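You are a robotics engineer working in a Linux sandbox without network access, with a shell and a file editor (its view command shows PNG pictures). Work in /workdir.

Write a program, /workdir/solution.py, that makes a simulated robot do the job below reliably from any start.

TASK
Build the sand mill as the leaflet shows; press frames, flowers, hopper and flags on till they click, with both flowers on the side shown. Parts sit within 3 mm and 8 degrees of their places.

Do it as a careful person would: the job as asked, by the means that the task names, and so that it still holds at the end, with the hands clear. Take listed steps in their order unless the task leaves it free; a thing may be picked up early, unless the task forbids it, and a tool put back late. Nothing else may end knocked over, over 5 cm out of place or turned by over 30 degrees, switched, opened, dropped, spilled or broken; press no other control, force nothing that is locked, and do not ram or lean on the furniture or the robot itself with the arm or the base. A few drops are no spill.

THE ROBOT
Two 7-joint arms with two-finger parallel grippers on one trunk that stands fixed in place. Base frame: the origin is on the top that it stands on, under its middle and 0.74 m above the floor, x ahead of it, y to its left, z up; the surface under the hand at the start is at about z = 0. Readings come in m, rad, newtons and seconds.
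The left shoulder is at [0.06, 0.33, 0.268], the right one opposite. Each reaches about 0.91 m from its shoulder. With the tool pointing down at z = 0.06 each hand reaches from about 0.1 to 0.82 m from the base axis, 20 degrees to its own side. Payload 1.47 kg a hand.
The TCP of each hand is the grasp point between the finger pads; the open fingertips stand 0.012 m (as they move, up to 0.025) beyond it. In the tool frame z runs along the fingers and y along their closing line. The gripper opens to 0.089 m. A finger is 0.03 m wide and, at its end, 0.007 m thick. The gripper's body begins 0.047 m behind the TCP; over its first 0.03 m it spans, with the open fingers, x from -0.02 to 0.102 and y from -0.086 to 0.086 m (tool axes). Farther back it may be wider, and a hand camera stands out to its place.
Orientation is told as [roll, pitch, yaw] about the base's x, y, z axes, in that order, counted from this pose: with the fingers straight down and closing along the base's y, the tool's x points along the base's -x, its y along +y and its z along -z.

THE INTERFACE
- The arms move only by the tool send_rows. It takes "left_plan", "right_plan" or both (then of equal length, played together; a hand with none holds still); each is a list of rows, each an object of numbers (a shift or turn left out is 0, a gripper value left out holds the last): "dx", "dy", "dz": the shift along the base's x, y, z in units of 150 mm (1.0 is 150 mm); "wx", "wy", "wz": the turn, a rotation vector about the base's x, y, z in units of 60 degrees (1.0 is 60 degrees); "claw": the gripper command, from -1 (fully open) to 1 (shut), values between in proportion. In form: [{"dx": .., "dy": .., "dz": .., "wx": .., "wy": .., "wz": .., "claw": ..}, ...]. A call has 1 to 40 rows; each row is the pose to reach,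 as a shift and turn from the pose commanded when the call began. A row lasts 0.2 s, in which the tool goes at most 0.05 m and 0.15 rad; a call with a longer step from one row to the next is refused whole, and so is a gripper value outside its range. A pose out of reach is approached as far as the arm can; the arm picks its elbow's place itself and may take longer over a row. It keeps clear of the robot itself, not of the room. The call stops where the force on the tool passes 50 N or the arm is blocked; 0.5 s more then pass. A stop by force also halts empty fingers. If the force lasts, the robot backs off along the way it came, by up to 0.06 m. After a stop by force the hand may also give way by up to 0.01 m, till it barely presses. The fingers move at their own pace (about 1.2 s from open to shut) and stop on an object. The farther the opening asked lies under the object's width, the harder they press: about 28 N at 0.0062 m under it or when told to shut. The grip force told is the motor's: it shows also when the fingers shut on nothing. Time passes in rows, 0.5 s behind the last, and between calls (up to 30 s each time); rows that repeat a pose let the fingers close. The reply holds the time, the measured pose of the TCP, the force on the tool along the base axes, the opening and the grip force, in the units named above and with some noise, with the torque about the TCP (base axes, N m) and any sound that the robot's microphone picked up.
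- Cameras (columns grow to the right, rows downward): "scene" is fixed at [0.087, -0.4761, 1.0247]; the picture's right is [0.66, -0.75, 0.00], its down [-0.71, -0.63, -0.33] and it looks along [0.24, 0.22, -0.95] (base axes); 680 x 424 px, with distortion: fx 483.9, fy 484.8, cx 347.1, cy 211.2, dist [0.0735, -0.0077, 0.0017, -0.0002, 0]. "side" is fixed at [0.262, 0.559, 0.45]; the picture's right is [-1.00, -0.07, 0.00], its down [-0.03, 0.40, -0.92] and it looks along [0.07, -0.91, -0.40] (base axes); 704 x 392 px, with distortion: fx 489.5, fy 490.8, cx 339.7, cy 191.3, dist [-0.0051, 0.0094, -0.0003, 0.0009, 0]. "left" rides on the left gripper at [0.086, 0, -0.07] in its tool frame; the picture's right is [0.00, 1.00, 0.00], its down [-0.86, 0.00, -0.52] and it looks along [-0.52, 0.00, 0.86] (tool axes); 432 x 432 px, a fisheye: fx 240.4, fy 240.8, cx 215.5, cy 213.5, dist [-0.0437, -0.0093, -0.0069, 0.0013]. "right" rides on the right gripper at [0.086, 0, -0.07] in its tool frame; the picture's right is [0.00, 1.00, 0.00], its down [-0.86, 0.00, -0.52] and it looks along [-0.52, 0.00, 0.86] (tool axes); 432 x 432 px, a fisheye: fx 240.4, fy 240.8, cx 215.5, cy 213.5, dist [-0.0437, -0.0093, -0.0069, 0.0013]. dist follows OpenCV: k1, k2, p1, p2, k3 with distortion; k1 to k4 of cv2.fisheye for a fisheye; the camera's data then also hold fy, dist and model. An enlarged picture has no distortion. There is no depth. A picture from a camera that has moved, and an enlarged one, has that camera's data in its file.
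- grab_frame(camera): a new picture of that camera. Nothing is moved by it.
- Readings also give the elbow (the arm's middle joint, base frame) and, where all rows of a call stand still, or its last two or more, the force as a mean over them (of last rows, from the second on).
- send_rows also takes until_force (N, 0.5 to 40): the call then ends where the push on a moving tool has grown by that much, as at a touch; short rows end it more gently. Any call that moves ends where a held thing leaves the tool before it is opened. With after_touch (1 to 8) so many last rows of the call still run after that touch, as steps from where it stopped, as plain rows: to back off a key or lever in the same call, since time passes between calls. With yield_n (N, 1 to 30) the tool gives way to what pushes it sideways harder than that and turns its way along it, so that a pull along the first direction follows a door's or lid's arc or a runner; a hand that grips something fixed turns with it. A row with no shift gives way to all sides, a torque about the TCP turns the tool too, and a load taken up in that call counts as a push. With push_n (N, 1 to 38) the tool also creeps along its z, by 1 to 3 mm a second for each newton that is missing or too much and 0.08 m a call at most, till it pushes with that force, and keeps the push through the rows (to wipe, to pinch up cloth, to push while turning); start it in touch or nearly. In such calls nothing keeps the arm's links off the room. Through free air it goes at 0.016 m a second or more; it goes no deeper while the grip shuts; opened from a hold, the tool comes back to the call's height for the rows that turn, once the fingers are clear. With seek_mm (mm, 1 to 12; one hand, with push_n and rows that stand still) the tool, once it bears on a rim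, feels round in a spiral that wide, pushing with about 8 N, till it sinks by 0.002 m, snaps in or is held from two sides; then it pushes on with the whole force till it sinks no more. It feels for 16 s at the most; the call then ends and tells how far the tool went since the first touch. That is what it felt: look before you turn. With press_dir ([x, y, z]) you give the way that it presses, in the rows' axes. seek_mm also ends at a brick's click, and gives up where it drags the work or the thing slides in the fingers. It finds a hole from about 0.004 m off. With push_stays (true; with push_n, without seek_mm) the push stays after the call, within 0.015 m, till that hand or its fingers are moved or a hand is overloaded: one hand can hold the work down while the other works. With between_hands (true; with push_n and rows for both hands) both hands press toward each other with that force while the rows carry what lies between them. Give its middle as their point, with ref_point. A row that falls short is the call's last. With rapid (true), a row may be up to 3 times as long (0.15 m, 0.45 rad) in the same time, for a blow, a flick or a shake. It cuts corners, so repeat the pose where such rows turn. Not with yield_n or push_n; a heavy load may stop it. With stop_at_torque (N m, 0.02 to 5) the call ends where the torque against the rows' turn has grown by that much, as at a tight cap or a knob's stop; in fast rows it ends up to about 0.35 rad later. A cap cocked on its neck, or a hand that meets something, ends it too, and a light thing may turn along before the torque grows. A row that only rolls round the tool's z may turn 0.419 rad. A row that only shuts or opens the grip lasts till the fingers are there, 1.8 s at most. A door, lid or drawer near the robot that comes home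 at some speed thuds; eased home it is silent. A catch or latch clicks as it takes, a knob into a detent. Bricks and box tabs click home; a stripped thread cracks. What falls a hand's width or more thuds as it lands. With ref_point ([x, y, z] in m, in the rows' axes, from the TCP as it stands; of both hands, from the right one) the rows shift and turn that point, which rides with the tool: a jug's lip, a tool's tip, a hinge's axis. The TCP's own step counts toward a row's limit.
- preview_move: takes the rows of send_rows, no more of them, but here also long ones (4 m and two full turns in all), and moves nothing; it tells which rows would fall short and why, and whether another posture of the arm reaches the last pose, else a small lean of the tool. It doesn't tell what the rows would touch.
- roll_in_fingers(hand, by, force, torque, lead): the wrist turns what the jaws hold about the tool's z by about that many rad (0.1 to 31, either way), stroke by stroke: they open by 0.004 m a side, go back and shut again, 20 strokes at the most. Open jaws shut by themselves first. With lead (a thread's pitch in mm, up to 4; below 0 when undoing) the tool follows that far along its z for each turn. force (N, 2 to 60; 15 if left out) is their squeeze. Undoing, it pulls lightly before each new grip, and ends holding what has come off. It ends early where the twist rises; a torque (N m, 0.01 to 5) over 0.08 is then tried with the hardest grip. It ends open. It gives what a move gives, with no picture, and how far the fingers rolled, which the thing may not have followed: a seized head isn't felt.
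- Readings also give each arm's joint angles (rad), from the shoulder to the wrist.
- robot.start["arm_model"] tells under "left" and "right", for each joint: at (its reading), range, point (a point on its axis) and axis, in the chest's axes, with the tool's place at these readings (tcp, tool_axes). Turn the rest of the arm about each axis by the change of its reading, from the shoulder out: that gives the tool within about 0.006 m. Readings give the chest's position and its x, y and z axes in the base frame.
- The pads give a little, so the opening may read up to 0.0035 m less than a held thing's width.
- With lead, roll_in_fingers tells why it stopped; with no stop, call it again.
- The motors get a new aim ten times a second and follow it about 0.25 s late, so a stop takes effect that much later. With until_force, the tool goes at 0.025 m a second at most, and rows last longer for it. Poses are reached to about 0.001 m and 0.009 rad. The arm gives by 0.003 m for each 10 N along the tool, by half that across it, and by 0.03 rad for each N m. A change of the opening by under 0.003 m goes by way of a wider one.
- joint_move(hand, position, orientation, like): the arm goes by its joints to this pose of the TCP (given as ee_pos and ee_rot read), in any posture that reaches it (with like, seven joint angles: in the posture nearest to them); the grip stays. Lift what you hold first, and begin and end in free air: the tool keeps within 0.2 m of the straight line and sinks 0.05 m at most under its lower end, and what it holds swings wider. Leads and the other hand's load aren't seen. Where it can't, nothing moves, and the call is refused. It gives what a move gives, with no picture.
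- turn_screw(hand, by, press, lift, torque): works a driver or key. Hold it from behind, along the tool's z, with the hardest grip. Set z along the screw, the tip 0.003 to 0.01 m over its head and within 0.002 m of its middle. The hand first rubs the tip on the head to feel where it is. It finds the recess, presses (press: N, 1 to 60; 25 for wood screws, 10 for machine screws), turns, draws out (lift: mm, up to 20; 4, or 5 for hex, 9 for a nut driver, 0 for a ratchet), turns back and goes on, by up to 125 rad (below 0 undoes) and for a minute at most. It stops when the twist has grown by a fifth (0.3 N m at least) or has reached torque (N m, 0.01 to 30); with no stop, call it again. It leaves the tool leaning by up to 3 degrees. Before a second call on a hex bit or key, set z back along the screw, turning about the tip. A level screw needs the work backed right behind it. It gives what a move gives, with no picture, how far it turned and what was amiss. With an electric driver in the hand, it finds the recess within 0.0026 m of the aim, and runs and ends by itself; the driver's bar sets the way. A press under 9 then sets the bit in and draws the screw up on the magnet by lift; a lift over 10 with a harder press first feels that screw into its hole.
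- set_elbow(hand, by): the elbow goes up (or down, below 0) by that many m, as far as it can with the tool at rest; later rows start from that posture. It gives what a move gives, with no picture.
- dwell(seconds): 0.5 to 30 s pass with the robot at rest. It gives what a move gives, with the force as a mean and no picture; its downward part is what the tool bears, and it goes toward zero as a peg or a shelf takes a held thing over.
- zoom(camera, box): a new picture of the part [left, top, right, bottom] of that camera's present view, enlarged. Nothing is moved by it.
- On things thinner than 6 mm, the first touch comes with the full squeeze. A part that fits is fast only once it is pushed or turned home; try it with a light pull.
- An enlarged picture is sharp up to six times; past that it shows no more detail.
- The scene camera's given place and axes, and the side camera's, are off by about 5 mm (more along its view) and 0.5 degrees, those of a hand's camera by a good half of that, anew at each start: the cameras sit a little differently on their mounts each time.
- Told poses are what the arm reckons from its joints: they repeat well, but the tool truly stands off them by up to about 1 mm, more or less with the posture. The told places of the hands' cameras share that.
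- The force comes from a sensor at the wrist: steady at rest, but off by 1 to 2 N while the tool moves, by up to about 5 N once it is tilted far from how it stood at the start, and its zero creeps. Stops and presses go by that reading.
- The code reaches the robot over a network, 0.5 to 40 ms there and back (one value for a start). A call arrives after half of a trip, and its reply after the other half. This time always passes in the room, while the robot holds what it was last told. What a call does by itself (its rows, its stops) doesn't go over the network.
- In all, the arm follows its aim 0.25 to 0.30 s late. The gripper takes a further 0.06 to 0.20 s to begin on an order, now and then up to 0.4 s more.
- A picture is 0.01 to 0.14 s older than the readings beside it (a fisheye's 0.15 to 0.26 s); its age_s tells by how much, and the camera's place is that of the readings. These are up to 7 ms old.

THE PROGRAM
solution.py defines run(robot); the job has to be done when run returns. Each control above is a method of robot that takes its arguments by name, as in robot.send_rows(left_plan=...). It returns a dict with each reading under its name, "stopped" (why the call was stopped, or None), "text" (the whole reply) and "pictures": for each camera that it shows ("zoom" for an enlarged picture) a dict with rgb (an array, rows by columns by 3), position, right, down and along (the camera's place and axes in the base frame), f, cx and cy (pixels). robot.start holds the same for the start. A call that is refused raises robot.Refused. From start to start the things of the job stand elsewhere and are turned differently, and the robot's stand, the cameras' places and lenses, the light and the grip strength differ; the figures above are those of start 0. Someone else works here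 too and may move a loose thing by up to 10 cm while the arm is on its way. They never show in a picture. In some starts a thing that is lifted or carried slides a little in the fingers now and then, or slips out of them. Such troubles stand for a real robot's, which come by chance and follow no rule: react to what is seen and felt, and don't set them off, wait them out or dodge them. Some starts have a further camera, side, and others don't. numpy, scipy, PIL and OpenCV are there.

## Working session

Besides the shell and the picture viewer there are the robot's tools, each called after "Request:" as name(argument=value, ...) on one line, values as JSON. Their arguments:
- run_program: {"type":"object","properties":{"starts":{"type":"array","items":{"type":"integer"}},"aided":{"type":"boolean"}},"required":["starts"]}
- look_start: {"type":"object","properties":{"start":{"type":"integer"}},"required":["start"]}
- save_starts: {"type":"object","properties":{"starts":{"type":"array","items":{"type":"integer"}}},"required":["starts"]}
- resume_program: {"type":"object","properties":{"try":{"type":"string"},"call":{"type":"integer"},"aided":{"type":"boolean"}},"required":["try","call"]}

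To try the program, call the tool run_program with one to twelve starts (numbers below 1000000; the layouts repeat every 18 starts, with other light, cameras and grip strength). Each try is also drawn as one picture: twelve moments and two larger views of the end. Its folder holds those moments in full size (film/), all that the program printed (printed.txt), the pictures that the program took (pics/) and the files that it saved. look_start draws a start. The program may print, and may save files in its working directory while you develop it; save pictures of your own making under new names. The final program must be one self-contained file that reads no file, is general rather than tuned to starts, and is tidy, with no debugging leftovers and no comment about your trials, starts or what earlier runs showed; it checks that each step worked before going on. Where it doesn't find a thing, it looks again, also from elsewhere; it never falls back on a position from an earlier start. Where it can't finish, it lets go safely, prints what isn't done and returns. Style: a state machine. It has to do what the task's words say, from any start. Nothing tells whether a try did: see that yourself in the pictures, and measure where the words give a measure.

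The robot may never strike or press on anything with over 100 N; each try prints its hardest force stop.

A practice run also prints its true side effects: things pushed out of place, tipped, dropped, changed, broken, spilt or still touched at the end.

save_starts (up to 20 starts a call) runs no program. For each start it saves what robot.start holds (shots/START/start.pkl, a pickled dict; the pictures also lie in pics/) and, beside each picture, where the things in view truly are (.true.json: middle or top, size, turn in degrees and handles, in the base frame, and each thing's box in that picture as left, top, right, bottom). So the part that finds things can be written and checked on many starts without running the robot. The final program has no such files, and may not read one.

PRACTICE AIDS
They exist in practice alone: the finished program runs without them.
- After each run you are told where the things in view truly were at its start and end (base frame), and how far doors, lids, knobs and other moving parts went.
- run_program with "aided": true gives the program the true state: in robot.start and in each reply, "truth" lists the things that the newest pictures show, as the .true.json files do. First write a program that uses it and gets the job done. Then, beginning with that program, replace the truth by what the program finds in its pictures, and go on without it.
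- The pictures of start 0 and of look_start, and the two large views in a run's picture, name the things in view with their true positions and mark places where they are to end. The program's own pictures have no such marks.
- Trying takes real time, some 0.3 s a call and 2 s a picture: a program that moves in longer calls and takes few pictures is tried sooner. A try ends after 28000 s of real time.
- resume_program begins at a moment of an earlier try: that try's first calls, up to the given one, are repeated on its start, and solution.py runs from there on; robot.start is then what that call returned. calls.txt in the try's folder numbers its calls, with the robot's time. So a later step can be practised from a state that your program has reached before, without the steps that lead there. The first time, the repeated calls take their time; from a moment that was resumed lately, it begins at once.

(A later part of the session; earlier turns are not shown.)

```bash
cd /workdir && cat x/ld.py x/t1.py x/t5.py x/t7.py x/t8.py x/sub.py; cat x/dev.py
```

```text
# load(run, call) -> Job restored from a snapshot
exec(open('/workdir/x/lib.py').read());exec(open('/workdir/x/why.py').read())
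_d=open('/workdir/x/dev.py').read();exec(_d[_d.index('_KINDS={'):_d.index('HOOK=[')])
def load(run,call=None,state='PLAN'):
    d=sorted(glob.glob(f'/workdir/runs/{run}'))[-1];S=pickle.load(open(d+'/snap.pkl','rb'))
    if call is None: call=[k for k,v in S.items() if k!='static' and v['state']==state][-1]
    class Rb: start=start(int(d.split('start')[1])%18)
    J=Job(Rb);restore(J,S['static'],S[call]);J.rig.readings.update(S[call]['readings']);return J
def whypick(J,part,n=6):
    P=Planner(J.world,J.hands,part);lift=P.lift();print(part.kind.name,P3(part.pose),'lift',lift[2]);k=0
    for g in GRASPS[part.kind]:
        for t in g.twins(part):
            T=part.pose@t.tool
            if lean(T)<65*DEG and k<n:
                f=P.fits(T,t,lift);print(' ',P3(T@TOOL_DOWN),'seats',g.seats,'fits',f)
                if f:
                    k+=1
                    for h in J.hands: print('  ',h.name);explain(P.spaces[h],[backed(T),T,moved(T,lift)])
    return P
def bestpick(J,part,n=4):
    P=Planner(J.world,J.hands,part);lift=P.lift();out=[];nf=0
    for g in GRASPS[part.kind]:
        for t in g.twins(part):
            T=part.pose@t.tool
            if lean(T)<65*DEG and P.fits(T,t,lift):
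                nf+=1
                if nf<400:
                  for h in J.hands:
                    S=P.spaces[h];S.tool=h.tool_balls(t.opening);poses=[backed(T),T,moved(T,lift)]
                    for q in S.arm.postures(poses[0]):
                        if S.spare(q[None],True)[0]>-.03:
                            p=S.arm.follow(q,[X for A,B in zip(poses,poses[1:]) for X in line(A,B,.03,.2)])
                            if p is not None: out.append((S.spare(p,True).min(),h.name,P3(T@TOOL_DOWN),p[0].round(2).tolist(),{k:v for k,v in why(S,p,True).items() if v[0]<3}))
    print(part.kind.name,P3(part.pose),'fitting',nf)
    for hn in('left','right'):
        for o in sorted([o for o in out if o[1]==hn],key=lambda o:-o[0])[:n]: print('  ',*o[1:])
def replay(run,call):
    "Job at a snapshot with a fake robot that returns the stored pictures"
    J=load(run,call);d=sorted(glob.glob(f'/workdir/runs/{run}'))[-1]
    calls=[int(l.split()[0]) for l in open(d+'/calls.txt') if 'zoom' in l or 'grab' in l]
    pics=sorted((f for f in glob.glob(d+'/pics/*.png')),key=lambda f:int(f.split('/')[-1].split('_')[0]))
    it=iter([p for c,p in zip(calls[::-1],pics[::-1]) if c>call][::-1])
    def pic(**k):
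        f=next(it);p=json.load(open(f[:-3]+'json'));p['rgb']=cv2.imread(f)[...,::-1].copy();return dict(text='',pictures={'zoom':p})
    class R:
        Refused=KeyError;zoom=grab_frame=staticmethod(pic);dwell=staticmethod(lambda **k:dict(text=''))
    J.rig.robot=R;return J
def states(run,name): return [k for k,v in pickle.load(open(glob.glob(f'/workdir/runs/{run}')[-1]+'/snap.pkl','rb')).items() if k!='static' and v['state']==name]
def meas(run,n):
    B,V,O=pickle.load(open(glob.glob(f'/workdir/runs/{run}')[-1]+f'/m{n:03d}.pkl','rb'));kk=lambda L:[(_KINDS[k],T) for k,T in L];views=[]
    for d in V:
        v=View.__new__(View);vars(v).update(d);v.camera=Camera();vars(v.camera).update(d['camera']);v.smooth=cv2.GaussianBlur(np.sqrt(v.rgb.astype(np.float32)*255),(0,0),.8);views.append(v)
    return [Body(kk(p),s,f) for p,s,f in B],views,kk(O)
import time;t=time.time()
exec(open('x/ld.py').read());print('load',time.time()-t)
print({k.name:len(v) for k,v in ODD_GRASPS.items()})
def nx(J):
    t=time.time()
    try: e=next_errand(J.world,J.hands);print(' =>',e.part.kind.name,e.hand.name,'HO'*e.handed_over,'' if e.seat else 'ASIDE','tight',J.world.tight,P3(e.part.pose@e.grasp.tool@TOOL_DOWN),'w',e.grasp.width,'cost %.1f'%e.cost,'%.0fs'%(time.time()-t));return e
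    except Trouble as x: print(' =>',x,'%.0fs'%(time.time()-t))
if __name__=='__main__':
  for a in sys.argv[1:]:
    run,call=a.split(':');J=load(run,int(call));print(run,J.world.open_seats[0].kind.name,flush=True);nx(J)
exec(open('x/ld.py').read())
seen=set()
for d in sorted(glob.glob('runs/047_start*')):
    L=open(d+'/out.txt').read().split('\n');run=d[5:]
    for i,l in enumerate(L):
        if 'out of reach, app' in l:
            nxt=[m for m in L[i+1:i+4] if m.startswith('==')]
            if not nxt or 'RECOVER' not in nxt[0]: continue
            try: J=load(run,int(nxt[0].split()[1]))
            except Exception as e: continue
            h=J.hands['right hand out' in l];r=re.search(r'\(row \d+: ([^;]*)',l);r=r and r.group(1);q=h.posture;key=(run,r,tuple((q*3).round()))
            if key in seen: continue
            seen.add(key);B=h.balls();links=np.r_[h.arm.links,np.full(len(B)-len(h.arm.links),7)]
            def g(A,C,ia,ic): G=ball_gaps(A,C);a,c=np.unravel_index(G.argmin(),G.shape);return '%d(b%d l%d/%d)'%(G.min()*1000,ia[a],links[ia[a]],ic[c])
            ia=np.flatnonzero(links>=1);O=h.other.balls();i5=np.flatnonzero(links>=5);i2=np.flatnonzero(links<=2)
            print(run,nxt[0].split()[1],h.name,(r or '')[-26:],q.round(2),'trunk',g(B[ia],TRUNK_BALLS,ia,range(99)),'other',g(B[ia],O,ia,range(999)),'self',g(B[i5],B[i2],i5,i2))
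exec(open('x/ld.py').read())
def explain(S,poses):
    Q=S.arm.postures(poses[0])
    if not len(Q): print('   no IK')
    for q in Q:
        p=S.arm.follow(q,[T for A,B in zip(poses,poses[1:]) for T in line(A,B,.03,.2)])
        print('   ',q.round(2),'nofollow'*(p is None),{k:v for k,v in why(S,q[None] if p is None else p,True).items() if v[0]<5})
if __name__=='__main__':
  run='047_start125';J=load(run,810);W=J.world
  for h in J.hands:
    print(h.name,h.posture,P3(h.pose@TOOL_DOWN))
    tool=moved(plate_end(W.site,W.seats[4],h.arm.mirror),4*MM*EZ);S=Space(W,h);S.tool=h.tool_balls(STRADDLE);explain(S,[backed(tool),tool]);print(why(S,h.posture[None]))
exec(open('x/ld.py').read())
def best(J,part,G,n=5,most=65,cap=250):
    J.world.tight=True;P=Planner(J.world,J.hands,part);lift=P.lift();out=[];F=[t for g in G for t in g.twins(part) if lean(part.pose@t.tool)<most*DEG and P.fits(part.pose@t.tool,t,lift)]
    print(part.kind.name,P3(part.pose),'fitting',len(F),'lift',lift,'wall',J.world.low,J.world.high)
    for t in F[::max(1,len(F)//cap)]:
        T=part.pose@t.tool
        for h in J.hands:
            S=P.spaces[h];S.tool=h.tool_balls(t.opening);poses=[backed(T),T,moved(T,lift)]
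            for q in S.arm.postures(poses[1]):
                g=S.spare(q[None],True)[0]
                if g>-.03:
                    ps=[S.arm.follow(q,line(T,B,.03,.2)) for B in poses[::2]]
                    out.append((g,h.name,P3(T@TOOL_DOWN),'w%.0f'%(t.width*1000),q.round(2).tolist(),[p is not None and {k:v[0] for k,v in why(S,p,True).items() if v[0]<3} for p in [q[None]]+ps]))
    for hn in('left','right'):
        for o in sorted([o for o in out if o[1]==hn],key=lambda o:-o[0])[:n]: print('  ',*o[1:])
if __name__=='__main__':
  run,call,name=sys.argv[1:4];J=load(run,[c for c in states(run,'PLAN') if c<=int(call)][-1]);k=_KINDS[name]
  for p in J.world.loose:
    if p.kind is k: best(J,p,GRASPS[k]+ODD_GRASPS[k])
def sub(f,a,b):
    import glob
    f=glob.glob(f'/workdir/src/{f}_*.py')[0] if len(f)==1 else f
    s=open(f).read();assert s.count(a)==1,(f,s.count(a),a);open(f,'w').write(s.replace(a,b,1))

def between(f,a,b,new):
    import glob
    f=glob.glob(f'/workdir/src/{f}_*.py')[0];s=open(f).read();i=s.index(a);j=s.index(b,i+1) if b else len(s);open(f,'w').write(s[:i]+new+s[j:])
# ---- dev harness: logging, picture dumps, resume support
import builtins, pickle, time as _time, os, traceback, base64, zlib, warnings
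warnings.filterwarnings('ignore',message='Gimbal');np.set_printoptions(suppress=True,precision=2,linewidth=200)
_f=open('out.txt','w')
def log(*a): builtins.print(*a,file=_f,flush=True)
def print(*a): log('!!',*a);builtins.print(*a)
def P3(T): return '(%s | %s)'%(' '.join('%.1f'%v for v in T[:3,3]/MM),' '.join('%.1f'%v for v in Rotation.from_matrix(T[:3,:3]).as_euler('xyz',degrees=True)))
def D3(A,B):
    d=gap(A,B);return '[%s | %s]'%(' '.join('%.1f'%v for v in d[0]/MM),' '.join('%.1f'%v for v in d[1]/DEG))
CAP=[1700,1500];_call=Rig.call;_N=[0];_last=[_time.process_time()];JOB=[None]
def _logged(self,control,**k):
    CAP[0]-=1
    if CAP[0]<0 or _time.process_time()>CAP[1]: raise RuntimeError('CAP')
    cpu=_time.process_time()-_last[0]
    try: r=_call(self,control,**k)
    except Trouble as e:
        log('   REFUSED',control,e);raise
    _N[0]+=1;_last[0]=_time.process_time()
    s=f"   #{_N[0]} t={self.readings['clock']} cpu {cpu:.1f} {control} {k.get('camera','')}"+' '.join(f'{a}={b}' for a,b in k.items() if a in('until_force','push_n','seek_mm','yield_n','push_stays'))
    for H in self.hands:
        h=H.name
        if k.get('hand')==h or h+'_plan' in k:
            s+=f" {h} {P3(H.pose@TOOL_DOWN)} F{r[h+'_wrist_force']} w{r[h+'_width']*1000:.1f}/{r[h+'_finger_force']:.0f}"
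            if control=='joint_move': s+=" q["+' '.join('%.2f'%a for a in H.posture)+f"] dq {np.abs(H.posture-k['like']).max():.2f}"+(f" LIKE {np.array(k['like'])}" if r['stopped'] else '')
    ex=[l for l in r['text'].split('\n') if l and not l.startswith(('left_','right_','chest','clock','left joints','right joints','truth','head pan'))] if control not in('zoom','grab_frame') else re.findall('heard.*',r['text'])
    if control not in('dwell','zoom') or ex: log(s,*ex)
    return r
Rig.call=_logged
_K=[0];_views=[None]
def dump(bodies,others):
    _K[0]+=1;ims=[];cover=triangles_of([p for b in bodies for p in b.pieces]+list(others))
    for v in _views[0][:4]:
        im=v.rgb.copy()
        for b in bodies:
            for u in v.project(Matches(v,b,cover,.001).points): cv2.circle(im,tuple(np.round(u*16).astype(int).tolist()),6,(255,0,255) if b.pieces[0][0].colour not in('pink','purple','red') else (0,255,0),-1,cv2.LINE_AA,4)
        ims.append(cv2.resize(im,(432,432)))
    if ims: cv2.imwrite(f'fit{_K[0]:03d}.jpg',np.concatenate(ims+[0*ims[0]]*(2-len(ims)),1)[...,::-1])
    return cover
_measure=Eyes.measure
def keep(bodies,views,others):
    nn=lambda L:[(k.name,T) for k,T in L]
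    pickle.dump(([(nn(b.pieces),b.sigma,b.frame) for b in bodies],[dict(vars(v),camera=vars(v.camera),smooth=None,_labels=None) for v in views],nn(others)),open(f'm{_K[0]+1:03d}.pkl','wb'))
def measure(self,bodies,views,others,**k):
    before=[b.pose for b in bodies]
    if bodies[0].pieces[0][0] is FLAG: keep(bodies,views,others)
    try: _measure(self,bodies,views,others,**k)
    except Lost:
        if bodies[0].pieces[0][0] is not FLAG: keep(bodies,views,others)
        raise
    finally:
        cover=dump(bodies,others);DEBUG.clear()
        for b,T in zip(bodies,before): log(f'  fit{_K[0]}',b.pieces[0][0].name,'s %.2f c %.2f n %d v%d'%(b.score,colour_share(b.pieces,views,cover),b.points,len(views)),P3(b.pose),'moved',D3(T,b.pose))
Eyes.measure=measure
def _wrap(cls,name,after):
    f=getattr(cls,name)
    def g(self,*a,**k):
        r=f(self,*a,**k);after(self,r,*a);return r
    setattr(cls,name,g)
_wrap(Eyes,'calibrate',lambda s,r,*a:[log('  CAM',h.name,P3(h.camera.error)) for h in s.rig.hands])
_wrap(Eyes,'sight',lambda s,r,h,*a:log('  HOLD',P3(h.hold)))
_wrap(Eyes,'inspect',lambda s,r,h,seat:log('  CHECK',seat.kind.name,'%.1f mm %.1f deg'%tuple(np.array(seat.kind.miss(r[0].pose,r[1]@seat.local))/(MM,DEG)),P3(inv(r[1])@r[0].pose)))
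def _found(s,r,kind,*a):
    log('  FIND',kind.name,r and P3(r.pose),DEBUG);DEBUG.clear()
_wrap(Finder,'find',_found)
_SV=[]
def _keep(s,r,pic,hand):
    if not JOB[0].world.fixtures: _SV.append((hand.name,pic,r.triangles.astype(np.float32),r.balls));pickle.dump(_SV,open('sv.pkl','wb'))
_wrap(Rig,'view',_keep)
_KINDS={k.name:k for k in KIT+[RACK,STAND,LEAFLET]};SNAP={}
def snapshot(J,state):
    W=J.world;pp=lambda L:[(p.kind.name,p.pose) for p in L];e=J.errand
    SNAP['static']=dict(low=W.low,high=W.high,clutter=W.clutter.astype(np.float16),fixtures=pp(W.fixtures))
    SNAP.setdefault(_N[0],dict(state=state,site=W.site,filled=[s.filled for s in W.seats],locals=[s.local for s in W.seats],loose=pp(W.loose),clicks=J.rig.clicks,surveys=J.eyes.surveys,
      readings={k:v for k,v in J.rig.readings.items() if k.startswith(('left_','right_'))},
      hands=[(h.camera.error,h.camera.gains,h.aim,h.hold,bool(h.load)) for h in J.hands],
      errand=e and (pp([e.part])[0],W.loose.index(e.part) if e.part in W.loose else None,J.hands.index(e.hand),vars(e.grasp),e.seat and W.seats.index(e.seat),e.handed_over)))
    pickle.dump(SNAP,open('snap.pkl','wb'))
def restore(J,S,s):
    W=J.world;pp=lambda L:[Part(_KINDS[n],T) for n,T in L]
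    W.low,W.high,W.clutter,W.fixtures,W.ground=S['low'],S['high'],S['clutter'].astype(float),pp(S['fixtures']),0.
    W.site,W.loose,J.rig.snaps,J.eyes.surveys=s['site'],pp(s['loose']),s['clicks'],s['surveys']
    J.eyes.stale=False
    if s['locals'][11][2,3]<.1:
        o=[*range(11),13,11,12,14,15,16];s=dict(s,locals=[s['locals'][i] for i in o],filled=[s['filled'][i] for i in o])
    for a,b in zip(W.seats,s.get('locals',[])): a.local=b
    for a,b in zip(W.seats,s['filled']): a.filled=b
    e=s['errand']
    if e: J.errand=Errand(pp([e[0]])[0] if e[1] is None else W.loose[e[1]],J.hands[e[2]],Grasp(**{'slew':np.eye(4),**e[3]}),None if e[4] is None else W.seats[e[4]],e[5])
    for h,(h.camera.error,h.camera.gains,h.aim,h.hold,l) in zip(J.hands,s['hands']): h.load=J.errand.part if l else None
    return State[s['state']]
HOOK=[lambda J,state:None]
def _state(st):
    f=getattr(Job,st.name.lower())
    def g(self):
        e=self.errand
        log('==',_N[0],st.name,'clicks',self.rig.clicks,*([e.part.kind.name,e.hand.name,'seat',e.seat and self.world.seats.index(e.seat),'HO'*e.handed_over,P3(e.part.pose),'lean %d'%(lean(e.part.pose@e.grasp.tool)/DEG),'cost %.1f'%e.cost] if st is State.PICK_UP else []))
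        snapshot(self,st.name)
        if HOOK[0](self,st): return None
        return f(self)
    setattr(Job,st.name.lower(),g)
for _s in State: _state(_s)
RESUME=None;MOST_TROUBLES=14
def run(robot):
    try:
        first=State.SURVEY
        if RESUME:
            S,s,_N[0]=pickle.loads(zlib.decompress(base64.b64decode(RESUME)))
            st=dict(robot.start);st.update(robot.dwell(seconds=0.5));st['pictures']={h:robot.grab_frame(camera=h)['pictures'][h] for h in('left','right')};st['pictures']['scene']=st['pictures']['left'];robot.start=st;_N[0]+=3
        J=JOB[0]=Job(robot)
        if RESUME: first=restore(J,S,s)
        J.run(first)
    except Exception: log(traceback.format_exc());builtins.print('EXC',traceback.format_exc()[-300:])
```

```bash
cd /workdir && cat src/g_find.py
```

```text
# ---------------------------------------------------------------------------
# Finding parts in wide views: by colour, then by outline, then by edges
# ---------------------------------------------------------------------------

SURELY_SEEN = 1.3   # the shares of a part's edges and of its outline that the pictures confirm, added up
CELL = 8 * MM
VOLUME = lattice(np.arange(-0.2, 0.8, CELL), np.arange(-0.96, 0.8, CELL), np.arange(CELL / 2, 0.32, CELL))


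def grown(mask, pixels):
    disc = cv2.getStructuringElement(cv2.MORPH_ELLIPSE, (2 * pixels + 1,) * 2)
    return cv2.dilate(mask.astype(np.uint8), disc) > 0


def laid_down(kind, T):
    """The nearest pose in which the part lies still on the table."""
    vector = min((swing(T[:3, :3] @ twin.T @ rest[2, :3], EZ) for rest in kind.rests
                  for twin in (kind.twins if kind.folds else turn(EZ * (heading(rest[2]) - heading(T[2])))[None])[:, :3, :3]),
                 key=norm)
    laid = turn(vector, apply(T, kind.middle)) @ T
    return moved(laid, -EZ * apply(laid, kind.corners)[:, 2].min())


def apart(kind, A, B):
    """How far a part's corners are apart in two poses, at the most."""
    return np.abs(apply(A, kind.corners) - apply(B, kind.corners)).max()


def body_of(part, slack=3):
    """A part as a body for a fit. If it seems to lie on the table or stand in its holder, it is kept there."""
    if part.in_holder:
        upright = turn(swing(part.pose[:3, 2], EZ), part.middle) @ part.pose
        upright[2, 3], tilt = HELD_AT[part.kind], 0.1 if part.kind is FLOWER else 1.5
        return Body([(part.kind, upright)], (slack, slack, 0.2, tilt, tilt, 2 * slack))
    laid = laid_down(part.kind, part.pose)
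    if apart(part.kind, laid, part.pose) < (15 if part.kind is BASE else 1.5 if part.kind is FLAG else 4) * MM:
        return Body([(part.kind, laid)], (slack, slack, 0.2, 0.1, 0.1, slack))
    return Body([part.piece], (slack,) * 6)


class Patch:
    """What a view shows round a point, in cells: 1 for a kind's colour, -1 for background, 0 where it can't tell."""

    HALF = 36

    def __init__(self, view, image, point, kind):
        self.eye = view.eye
        along = unit(point - self.eye)
        axes = turn(swing(EZ, along))[:3, :3]
        cell = max(2.6 * MM, kind.radius / 18) / norm(point - self.eye)
        steps = (np.arange(-self.HALF, self.HALF, 0.5) + 0.25) * cell
        fine = view.read(image, self.eye + lattice(steps, steps, [1])[:, :, 0] @ axes.T)
        self.values = np.pad(cv2.resize(fine.astype(np.float32), None, fx=0.5, fy=0.5)[1:-1, 1:-1], 1)
        self.lens = axes / (cell, cell, 1)
        skin = kind.skin[kind.skin[:, 2] > kind.edge_points[:, 2].min() - 1 * MM]
        self.skin = skin[spread(skin, kind.radius / 18)].astype(np.float32)

    def covered(self, poses):
        maps = (poses[:, :3, :3].swapaxes(1, 2) @ self.lens).astype(np.float32)
        rays = self.skin @ maps + ((poses[:, None, :3, 3] - self.eye) @ self.lens).astype(np.float32)
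        u, v = (np.clip(rays[..., i] / rays[..., 2] + self.HALF, 0, 2 * self.HALF - 1).astype(np.int32) for i in (0, 1))
        cells = np.zeros((len(poses), *self.values.shape), bool)
        cells[np.arange(len(poses))[:, None], u, v] = True
        return cells

    def gain(self, poses):
        return self.covered(poses).reshape(len(poses), -1) @ self.values.ravel()

    def match(self, T):
        """The cells that speak for the pose, and all that speak."""
        cells = self.covered(T[None])[0]
        inside, around = self.values[cells], self.values[grown(cells, 5) & ~grown(cells, 1)]
        return np.array([inside.clip(0).sum(), np.abs(inside).clip(0.1).sum() + around.clip(0).sum()])


def outline_match(patches, T):
    """How well the pose explains the patches, from 0 to 1."""
    support, total = sum((patch.match(T) for patch in patches), np.array([0, 1]))
    return support / total


def usual_turns(kind):
    """The orientations in which the part lies still, rest by rest."""
    return [[turn(EZ * yaw * DEG) @ rest for yaw in range(0, 360 // (kind.folds or 12) if abs(rest[2, 2]) > 0.99 else 360, 20)]
            for rest in kind.rests]


def all_turns():
    """Orientations of every sort, in groups by the side that is up."""
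    turns = np.array([pose(axes=R) for R in Rotation.random(900, RANDOM).as_matrix()])
    sides = np.c_[turns[:, 2, :3], -turns[:, 2, :3]].argmax(1)
    return [turns[sides == side] for side in range(6)]


def outline_poses(kind, groups, point, patches, support):
    """Different poses near the point, on something up to that high, that fill the patches well.

    They are bred from groups of orientations. The three best come first, then each group's best.
    """
    def placed(rests, values):
        tilts = Rotation.from_rotvec(values[:, 3:] * (1, 1, 0)) * Rotation.from_rotvec(values[:, 3:] * EZ)
        T = rests.copy()
        T[:, :3, :3] = tilts.as_matrix() @ rests[:, :3, :3]
        T[:, :2, 3] = values[:, :2] - T[:, :2, :3] @ kind.middle
        T[:, 2, 3] = values[:, 2] - (T[:, 2, :3] @ kind.corners.T).min(1)
        return T

    rests, group = np.concatenate(groups), np.repeat(range(len(groups)), [len(turns) for turns in groups])
    values = np.zeros((len(rests), 6))   # x, y, the height of its lowest point, two tilts and the yaw
    values[:, :3] = point - placed(rests, values)[:, :3] @ np.r_[kind.middle, 1]
    for keep, size in ((32, 14), (20, 9), (14, 6), (10, 4), (8, 2.5), (8, 1.5)):
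        brood = max(8, 400 // len(rests))
        noise = RANDOM.normal(size=(len(rests), brood, 6)) * size * (MM, MM, 0.7 * MM, 0.6 * DEG, 0.6 * DEG, DEG)
        noise *= np.linspace(0, 1, brood)[:, None] ** 0.5
        tried = values[:, None] + noise
        tried[..., 2] = tried[..., 2].clip(0, support)
        poses = placed(np.repeat(rests, brood, 0), tried.reshape(-1, 6))
        gains = sum(patch.gain(poses) for patch in patches).reshape(-1, brood)
        gains = gains - np.abs(gains) * 0.15 * np.linalg.norm(tried[..., 3:5], axis=2)
        order = np.argsort(-gains.max(1))
        order = order[np.union1d(np.arange(len(order))[:keep], np.unique(group[order], return_index=True)[1])]
        rests, group, values = rests[order], group[order], tried[order, gains.argmax(1)[order]]
    poses = []
    for i, T in enumerate(placed(rests, values)):
        if (len(poses) < 3 or group[i] not in group[:i]) and all(kind.miss(T, other)[1] > 18 * DEG for other in poses):
            poses.append(T)
    return poses


def best_fit(kind, guesses, views, others, patches=()):
    """Of some rough poses, the one whose edges fit the views best and that explains the patches, as a fitted body."""
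    def merit(body):
        sunk = max(0, -apply(body.pose, kind.corners)[:, 2].min() - 2 * MM)
        upside_down, propped_up = body.pose[2, 2] < -0.9, body.sigma[2] > 1
        edges = (body.score - 0.3 - sunk / (20 * MM) - 0.08 * upside_down - 0.04 * propped_up) * body.points
        return edges * (0.1 + outline_match(patches, body.pose))

    def fitted(T):
        body = body_of(Part(kind, T), 4)
        fit([body], views, others, reach=3 * MM)
        return body

    bodies = [fitted(T) for T in guesses]
    bodies += [fitted(laid) for body in bodies
               if body.sigma[2] > 1 and apart(kind, laid := laid_down(kind, body.pose), body.pose) < 14 * MM]
    DEBUG.append([(int(math.acos(np.clip(b.pose[2,2],-1,1))/DEG), round(float(b.score),2), b.points) for b in bodies])
    return max(bodies, key=merit)


def second_thoughts(kind, T, views, others):
    """The best fit among a pose and those that it may be mistaken for."""
    return best_fit(kind, [T @ lookalike for lookalike in kind.lookalikes], views, others)


def pennant_roll(T, views, others):
    """A flag's pose, rolled about its pole to where the views show most yellow."""
    rolls = np.arange(-180, 180, 4) * DEG
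    gains = np.zeros(len(rolls))
    yellow = triangles_of(piece for piece in others if piece[0].colour == "yellow")
    for view in views:
        scale = view.focal[0] * MM / norm(view.eye - T[:3, 3])
        known = grown(view.silhouette(np.r_[apply(T, POLE.triangles * MM), yellow]), math.ceil(scale))
        values = (view.mask("yellow") - 0.25) * ~(known | view.mask("dark")) / scale ** 2
        gains += [values[view.silhouette(apply(T @ turn(EZ * roll), PENNANT.triangles * MM)) > 0].sum() for roll in rolls]
    return T @ turn(EZ * rolls[np.argmax(gains + (rolls == 0) * (10 + 0.15 * gains.max()))])


def rolled_right(T, views, others, anywhere=True):
    """A flag's pose, rolled till the pennant's edges fit: by a little, or if it may be anywhere by any angle."""
    tip, cover = apply(T, FLAG.skin[FLAG.skin[:, 1] > 10 * MM]), np.r_[apply(T, POLE.triangles * MM), triangles_of(others)]
    if not anywhere and all(view.shows(tip, cover).mean() < 0.4 for view in views):
        return T
    starts = [(T, 0)] + ([(pennant_roll(T, views, others), 0.03)] if anywhere else [])
    bodies = {Body([(FLAG, start @ turn(EZ * roll * DEG))], (0.2, 0.2, 0.5, 0.2, 0.2, 10), start): credit
              for start, credit in starts for roll in (0, -4, 4, -8, 8)}
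    for body in bodies:
        fit([body], views, others, 0.6 * MM)
    return max(bodies, key=lambda body: body.score + bodies[body]).pose


def near(parts, point, distance=0.08):
    return [part.piece for part in parts if norm(part.middle - point) < part.kind.radius + distance]


def colour_share(pieces, views, cover):
    """What share of the pieces' visible skin has its own colour in the views."""
    hits = [[False]]
    for (kind, T), view in itertools.product(pieces, views):
        skin = apply(T, kind.skin[spread(kind.skin, kind.radius / 10)])
        in_shade = SHADES.get(kind.colour, kind.colour)
        lit = skin[view.shows(skin, cover) & (view.read(view.mask("dark"), skin) == 0)]
        lit = lit[spread(unit(lit - view.eye), kind.radius / 10 / norm(skin[0] - view.eye))]
        hits.append(view.read(grown(view.mask(kind.colour) | view.mask(in_shade), 2), lit))
    return np.concatenate(hits).mean()


class Finder:
    """Finds parts in some wide views of a still scene. What has been found no longer counts as evidence."""

    def __init__(self, views, region, close_views=lambda points: []):
        self.views, self.region, self.close_views = views, region, close_views
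        self.found = []
        self.taken = [np.zeros(view.labels.shape, bool) for view in views]
        indices = [np.arange(view.labels.size, dtype=np.int32).reshape(view.labels.shape) for view in views]
        self.pixels = [view.read(image, VOLUME) for view, image in zip(views, indices)]
        self.bare = self.count(~grown(~view.mask("wood"), 2) for view in views)

    def count(self, masks):
        """For each cell of the volume, in how many of the views' masks it shows."""
        return sum(mask.ravel()[pixels].astype(np.int8) for mask, pixels in zip(masks, self.pixels))

    def note(self, part):
        self.found.append(part)
        for view, taken in zip(self.views, self.taken):
            taken |= grown(view.silhouette(triangles_of([part.piece])), 2)

    def seeds(self, kind):
        """Points where the views agree on a patch of the kind's colour, the likeliest first."""
        votes = self.count(grown(self.own(view, kind), 2) for view in self.views)
        votes = (2 * votes - 2 - 5 * self.bare).clip(0).astype(np.float32) * self.region
        plan = votes.max(2)
        blobs = ndimage.gaussian_filter(plan, 0.45 * kind.radius / CELL)
        blobs -= 1.3 * ndimage.gaussian_filter(plan, 0.9 * kind.radius / CELL)
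        peaks = np.argwhere((blobs == ndimage.maximum_filter(blobs, 5)) & (blobs > 0.04))
        for i, j in sorted(peaks, key=lambda peak: -blobs[tuple(peak)])[:8]:
            window = np.s_[max(0, i - 3):i + 4, max(0, j - 3):j + 4]
            yield np.average(VOLUME[window].reshape(-1, 3), 0, votes[window].ravel() ** 4 + 1e-6)

    def own(self, view, kind):
        """Where the view shows that kind's colour, other than as a fringe or on parts found so far."""
        alike = {"red": ("red", "pink", "orange"), "yellow": ("yellow", "pink")}.get(kind.colour, [kind.colour])
        known = grown(view.silhouette(triangles_of(p.piece for p in self.found if p.kind.colour in alike)), 2)
        return ndimage.binary_opening(view.mask(kind.colour), np.ones((2, 2))) & ~known

    def evidence(self, kind, point):
        """The views that show most of the kind's colour round the point, and their patches."""
        patches = {}
        for view, taken in zip(self.views, self.taken):
            own, wood = self.own(view, kind), view.mask("wood")
            fringe = grown(own, 1) & ~own
            background = np.where(wood | view.mask("other"), 1.0, 0.15) * ~(own | fringe | taken)
            patches[view] = Patch(view, own + 0.5 * (fringe & ~wood) - background, point, kind)
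        amounts = {view: patch.values[24:-24, 24:-24].clip(0).sum() for view, patch in patches.items()}
        views = sorted(filter(amounts.get, patches), key=lambda view: -amounts[view] / norm(view.eye - point) ** 3)[:4]
        return views, [patches[view] for view in views]

    def confirms(self, part, others):
        """Whether the views still show the part in its place."""
        return colour_share([part.piece], self.views, triangles_of([part.piece] + near(others, part.middle, 0.15))) > 0.6

    def search(self, kind, turns, close_views):
        """The part of that kind that is best seen, starting from those orientations, and how well it is seen."""
        candidates = []
        for point in self.seeds(kind):
            views, patches = self.evidence(kind, point)
            if len(views) >= 2:
                under = [part.skin[np.linalg.norm(part.skin - point, axis=1) < kind.radius, 2] for part in self.found]
                guesses = outline_poses(kind, turns, point, patches, max(np.concatenate([[24 * MM], *under])))
                candidates.append((outline_match(patches, guesses[0]), guesses, views, patches, point))
                if candidates[-1][0] > 0.85:
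                    break
        best, best_merit = None, 1.1
        for match, guesses, views, patches, point in sorted(candidates, key=lambda candidate: -candidate[0])[:3]:
            if match > 0.35 and best_merit < SURELY_SEEN:
                close, others = close_views(apply(guesses[0], kind.corners)), near(self.found, point)
                views = (close + views)[:4]
                body = second_thoughts(kind, best_fit(kind, guesses, views, others, patches).pose, views, others)
                DEBUG.append((round(float(match), 2), round(float(outline_match(patches, body.pose)), 2)))
                part = Part(kind, rolled_right(body.pose, views, others) if kind is FLAG else body.pose)
                hard_to_see = 0.16 * part.in_holder + 0.15 * (kind is RAKE)
                merit = body.score + outline_match(patches, part.pose) + hard_to_see
                if body.score > 0.44 and merit > best_merit:
                    best, best_merit = part, merit
        return best, best_merit

    def find(self, kind, peer=None):
        """One more part of that kind, or None. Given a way to peer at places, it is also sought in odd poses."""
        part, merit = self.search(kind, usual_turns(kind), self.close_views)
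        if peer and merit < SURELY_SEEN:
            odd, odd_merit = self.search(kind, usual_turns(kind) + all_turns(), peer)
            part = odd if odd_merit > merit + 0.05 else part
        if part:
            self.note(part)
        return part

    def leaflet(self, base):
        """The leaflet, which leans somewhere behind the base."""
        places = lattice(np.arange(0.3, 0.7, 0.01), base.middle[1] + np.arange(-0.3, 0.3, 0.015), [0]).reshape(-1, 1, 3)
        points = places + LEAFLET.skin[spread(LEAFLET.skin, 30 * MM)]
        votes = sum(view.read(view.mask("white") - 2.0 * view.mask("wood") - 0.5 * view.mask("other"), points)
                    for view in self.views)
        body = Body([(LEAFLET, pose(places[votes.sum(1).argmax(), 0]))], (15, 15, 0.1, 0.1, 0.1, 6))
        fit([body], self.views, reach=15 * MM)
        return Part(LEAFLET, body.pose)

    def clutter(self, low, high):
        """Points on the hull of all else that stands on the table between two corners."""
        filled = (self.bare == 0) & (self.count(self.taken) == 0) & (sum(pixels > 0 for pixels in self.pixels) > 0)
        filled &= ((VOLUME[..., :2] > low) & (VOLUME[..., :2] < high)).all(-1)
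        filled[..., 0] = ndimage.binary_opening(filled[..., 0], np.ones((3, 3)))
        filled = np.logical_and.accumulate(filled, 2)
        return VOLUME[filled & ~ndimage.binary_erosion(filled, border_value=1)]


DEBUG = []
```

```bash
cd /workdir && export OMP_NUM_THREADS=1 && cat x/why.py; timeout 300 python3 x/t5.py; for r in 110 118; do echo $r; grep -n '^!!' runs/047_start$r/out.txt | cut -c1-200 | head -20; done
```

```text
def why(S,Q,w=False): return dict(zip("wall upwall ground things avoid self1 self2".split(),[(int(g*1000),) for g in S.gaps(Q,w).min(0)]))
def explain(S,poses):
    Q=S.arm.postures(poses[0])
    if not Q: print('   no IK')
    for q in Q:
        p=S.arm.follow(q,[T for A,B in zip(poses,poses[1:]) for T in line(A,B,.03,.2)])
        print('   ',q,'nofollow'*(p is None),{k:v for k,v in why(S,q[None] if p is None else p,True).items() if v[0]<5})
047_start110 641 left ould meet the robot's body [1.29 1.04 0.05 1.14 0.62 0.74 1.69] trunk 128(b14 l3/8) other 29(b39 l7/2) self 192(b18 l5/12)
047_start110 650 left ould meet the robot's body [ 1.26  0.94  0.07  1.27  0.61  0.71 -1.46] trunk 141(b14 l3/9) other 28(b32 l7/2) self 189(b18 l5/12)
047_start110 658 left ould meet the robot's body [ 1.26  1.04  0.09  1.13  0.57  0.75 -1.42] trunk 133(b14 l3/8) other 29(b45 l7/2) self 192(b18 l5/12)
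047_start110 691 left ould meet the robot's body [ 1.36  0.87 -0.04  1.39  0.86  0.58 -1.71] trunk 128(b14 l3/9) other 28(b32 l7/2) self 186(b18 l5/12)
047_start110 699 left ould meet the robot's body [ 1.31  0.96 -0.    1.24  0.69  0.75  1.64] trunk 131(b14 l3/9) other 28(b37 l7/2) self 190(b18 l5/12)
047_start110 705 left ould meet the robot's body [1.18 0.89 0.26 1.3  0.04 0.75 1.4 ] trunk 157(b14 l3/9) other 32(b46 l7/3) self 188(b18 l5/12)
047_start114 632 left m would meet the other arm [ 1.65 -0.99 -0.23  2.6  -1.03  0.98  1.18] trunk 176(b27 l6/13) other 3(b34 l7/23) self 98(b18 l5/12)
047_start118 466 left m would meet the other arm [ 1.2   1.3   0.97  0.48 -0.9   1.56  1.04] trunk 100(b14 l3/7) other 25(b62 l7/7) self 187(b18 l5/12)
047_start121 962 left m would meet the other arm [ 1.42  0.64 -0.02  1.04 -0.52  1.37  1.42] trunk 139(b14 l3/11) other 13(b27 l6/18) self 194(b18 l5/12)
047_start125 465 left m would meet the other arm [ 1.5  -0.74 -0.7   2.24  0.86  1.37 -0.5 ] trunk 230(b9 l1/7) other -6(b77 l7/27) self 136(b18 l5/12)
110
640:!! PICK_UP: the left hand was stopped: out of reach
651:!! PICK_UP: the left hand was stopped: out of reach
661:!! PICK_UP: the left hand was stopped: out of reach
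671:!! PICK_UP: the left hand was stopped: out of reach
681:!! PICK_UP: the left hand was stopped: out of reach
691:!! PICK_UP: the left hand was stopped: out of reach
703:!! PICK_UP: the left hand was stopped: out of reach
714:!! PICK_UP: the left hand was stopped: out of reach
729:!! PICK_UP: the left hand was stopped: out of reach
738:!! PICK_UP: the left hand was stopped: out of reach
747:!! PICK_UP: the left hand was stopped: out of reach
756:!! PICK_UP: the left hand was stopped: out of reach
765:!! PICK_UP: the left hand was stopped: out of reach
775:!! PICK_UP: the left hand was stopped: out of reach
783:!! Not done: the flag is not in its place
784:!! Not done: the sieve is not in its place
785:!! Not done: 2 of the joints did not click
118
459:!! PICK_UP: the left hand was stopped: out of reach
468:!! PICK_UP: the left hand was stopped: out of reach
477:!! PICK_UP: the left hand was stopped: out of reach
486:!! PICK_UP: the left hand was stopped: out of reach
495:!! PICK_UP: the left hand was stopped: out of reach
504:!! PICK_UP: the left hand was stopped: out of reach
513:!! PICK_UP: the left hand was stopped: out of reach
522:!! PICK_UP: the left hand was stopped: out of reach
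531:!! PICK_UP: the left hand was stopped: out of reach
540:!! PICK_UP: the left hand was stopped: out of reach
549:!! PICK_UP: the left hand was stopped: out of reach
558:!! PICK_UP: the left hand was stopped: out of reach
567:!! PICK_UP: the left hand was stopped: out of reach
576:!! PICK_UP: the left hand was stopped: out of reach
582:!! Not done: the flower is not in its place
583:!! Not done: the hopper is not in its place
584:!! Not done: the rake is not in its place
585:!! Not done: the spade is not in its place
586:!! Not done: the flag is not in its place
587:!! Not done: the flag is not in its place
```

```bash
cd /workdir; grep -h -o 'would meet [a-z'"'"' ]*' runs/*/out.txt | sort | uniq -c
```

```text
     23 would meet the other arm
     28 would meet the robot's body
```

```bash
cd /workdir && ls x | tr '\n' ' '; ls runs | tail -32 | tr '\n' ' '; cat x/mk.py; grep -l preview_move x/*.py; head -c 1500 runs/045*/out.txt
```

```text
armmodel.py cal0.pkl col.py core0.py dev.py e1.py e10.py e2.py e3.py e4.py e5.py e6.py e7.py e8.py e9.py f104.pkl fs.py g1.py g2.py g3.py g4.py geo.py hard.py k0.py k1.py k2.py k3.py k4.py k5.py ld.py lib.py man.py mc.py mk.py mk.sh models0.py ov.py p1.py p8.py pl.py pvS.pkl rec.py rv.py s1.py sol044.py sol047.py src044 src047 sub.py sv.py t1.py t10.py t11.py t12.py t13.py t14.py t15.py t16.py t17.py t18.py t19.py t2.out t2.py t20.py t21.py t3.py t4.py t5.py t6.py t7.py t8.py t9.py tr.py vis0.py w0.pkl w1.pkl w10.pkl w12.pkl w13.pkl w14.pkl w15.pkl w2.pkl w3.pkl w5.pkl w7.pkl w8.pkl why.py 043_start78 043_start81 043_start82 043_start86 043_start89 044_start100 044_start102 044_start103 044_start104 044_start105 044_start91 044_start92 044_start93 044_start94 044_start95 044_start97 044_start99 045_start0 046_start0 046_start103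 047_start108 047_start109 047_start110 047_start113 047_start114 047_start116 047_start118 047_start119 047_start121 047_start122 047_start124 047_start125 # python3 x/mk.py [extra] [run call]
import sys,glob,pickle,zlib,base64,ast
s=''.join(open(f).read() for f in sorted(glob.glob('src/*.py'))).replace('    unknowns = [*bodies','    _views[0] = list(views.values())\n    unknowns = [*bodies')+open('x/dev.py').read()
a=sys.argv[1:]
if a and not a[0][0].isdigit(): s+=open(f'x/{a.pop(0)}.py').read()
if a:
    d=glob.glob(f'runs/{a[0]}*');assert len(d)==1,d
    S=pickle.load(open(d[0]+'/snap.pkl','rb'));s+=f"\nRESUME={base64.b64encode(zlib.compress(pickle.dumps((S['static'],S[int(a[1])],int(a[1])))))!r}\n"
ast.parse(s);open('solution.py','w').write(s)head: cannot open 'runs/045*/out.txt' for reading: No such file or directory
```

```bash
cd /workdir && ls runs/045_start0 runs/046_start0 | head -30; grep -l -i "preview" x/* 2>/dev/null; ls -t x | head -20; cat x/k5.py; head -c 1500 runs/045_start0/printed.txt
```

```text
runs/045_start0:
calls.txt
film
film.png
pics
printed.txt
pv.pkl
solution.py

runs/046_start0:
calls.txt
film
film.png
pics
printed.txt
solution.py
t8.py
t7.py
t6.py
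t5.py
src047
sol047.py
mc.py
f104.pkl
e5.py
t4.py
e4.py
dev.py
e3.py
t3.py
t2.py
e2.py
t1.py
e1.py
src044
pvS.pkl
_done=[0]
def hook(J,st):
    W=J.world
    if not _done[0]:
        _done[0]=1;L=[s.local for s in W.seats]
        for new,old in zip((11,12,13),(13,11,12)): W.seats[new].local=L[old]
        for i in (4,8,4,11,8,4,6,4,15,8,4,10,4):
            J.suspects=[W.seats[i]]
            if W.seats[i].clicks:
                try:
                    if J.reseat() is State.INSPECT: J.inspect()
                except Trouble as e: log('!!',e);J.recover()
            elif J.open_joints() or _done[0]<3:
                if i==8 and _done[0]<3: J.rig.snaps-=1;J.press_home();J.rig.snaps+=1
                else: J.press_home()
            _done[0]+=1;log('>',i,'n',J.rig.clicks)
        return True
HOOK[0]=hook;CAP[0]=420
left hand would fall short: row 1, 2, 3, 4, 5, 6, 7, 8, 12, 13, 14, 15, 16, 17, 18, 19, 20, 21, 22, 23, 24, 25, 26, 27, 28, 29, 30, 31, 32, 33, 34, 35, 36, 37, 38, 39, 40 (row 1: joint 7 at its end (1 is at the shoulder); short by 0.009 m and 0.052 rad; no clear posture reaches the last pose from here) 1.3628466129302979
left hand would fall short: row 1, 2, 3, 4, 5, 6, 7, 8, 9, 10, 11, 12, 13, 14, 15, 16, 17, 18, 19, 20, 21, 22, 23, 24, 25, 26, 27, 28, 29, 30, 31, 32, 33, 34, 35, 36, 37, 38, 39, 40 (row 1: joint 7 at its end (1 is at the shoulder); short by 0.139 m and 1.117 rad; no clear posture reaches the last pose from here; it does with the tool turned by [0.244, 0.052, -0.07] rad about the base axes) 1.9007022380828857
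390 282.93708658218384
```

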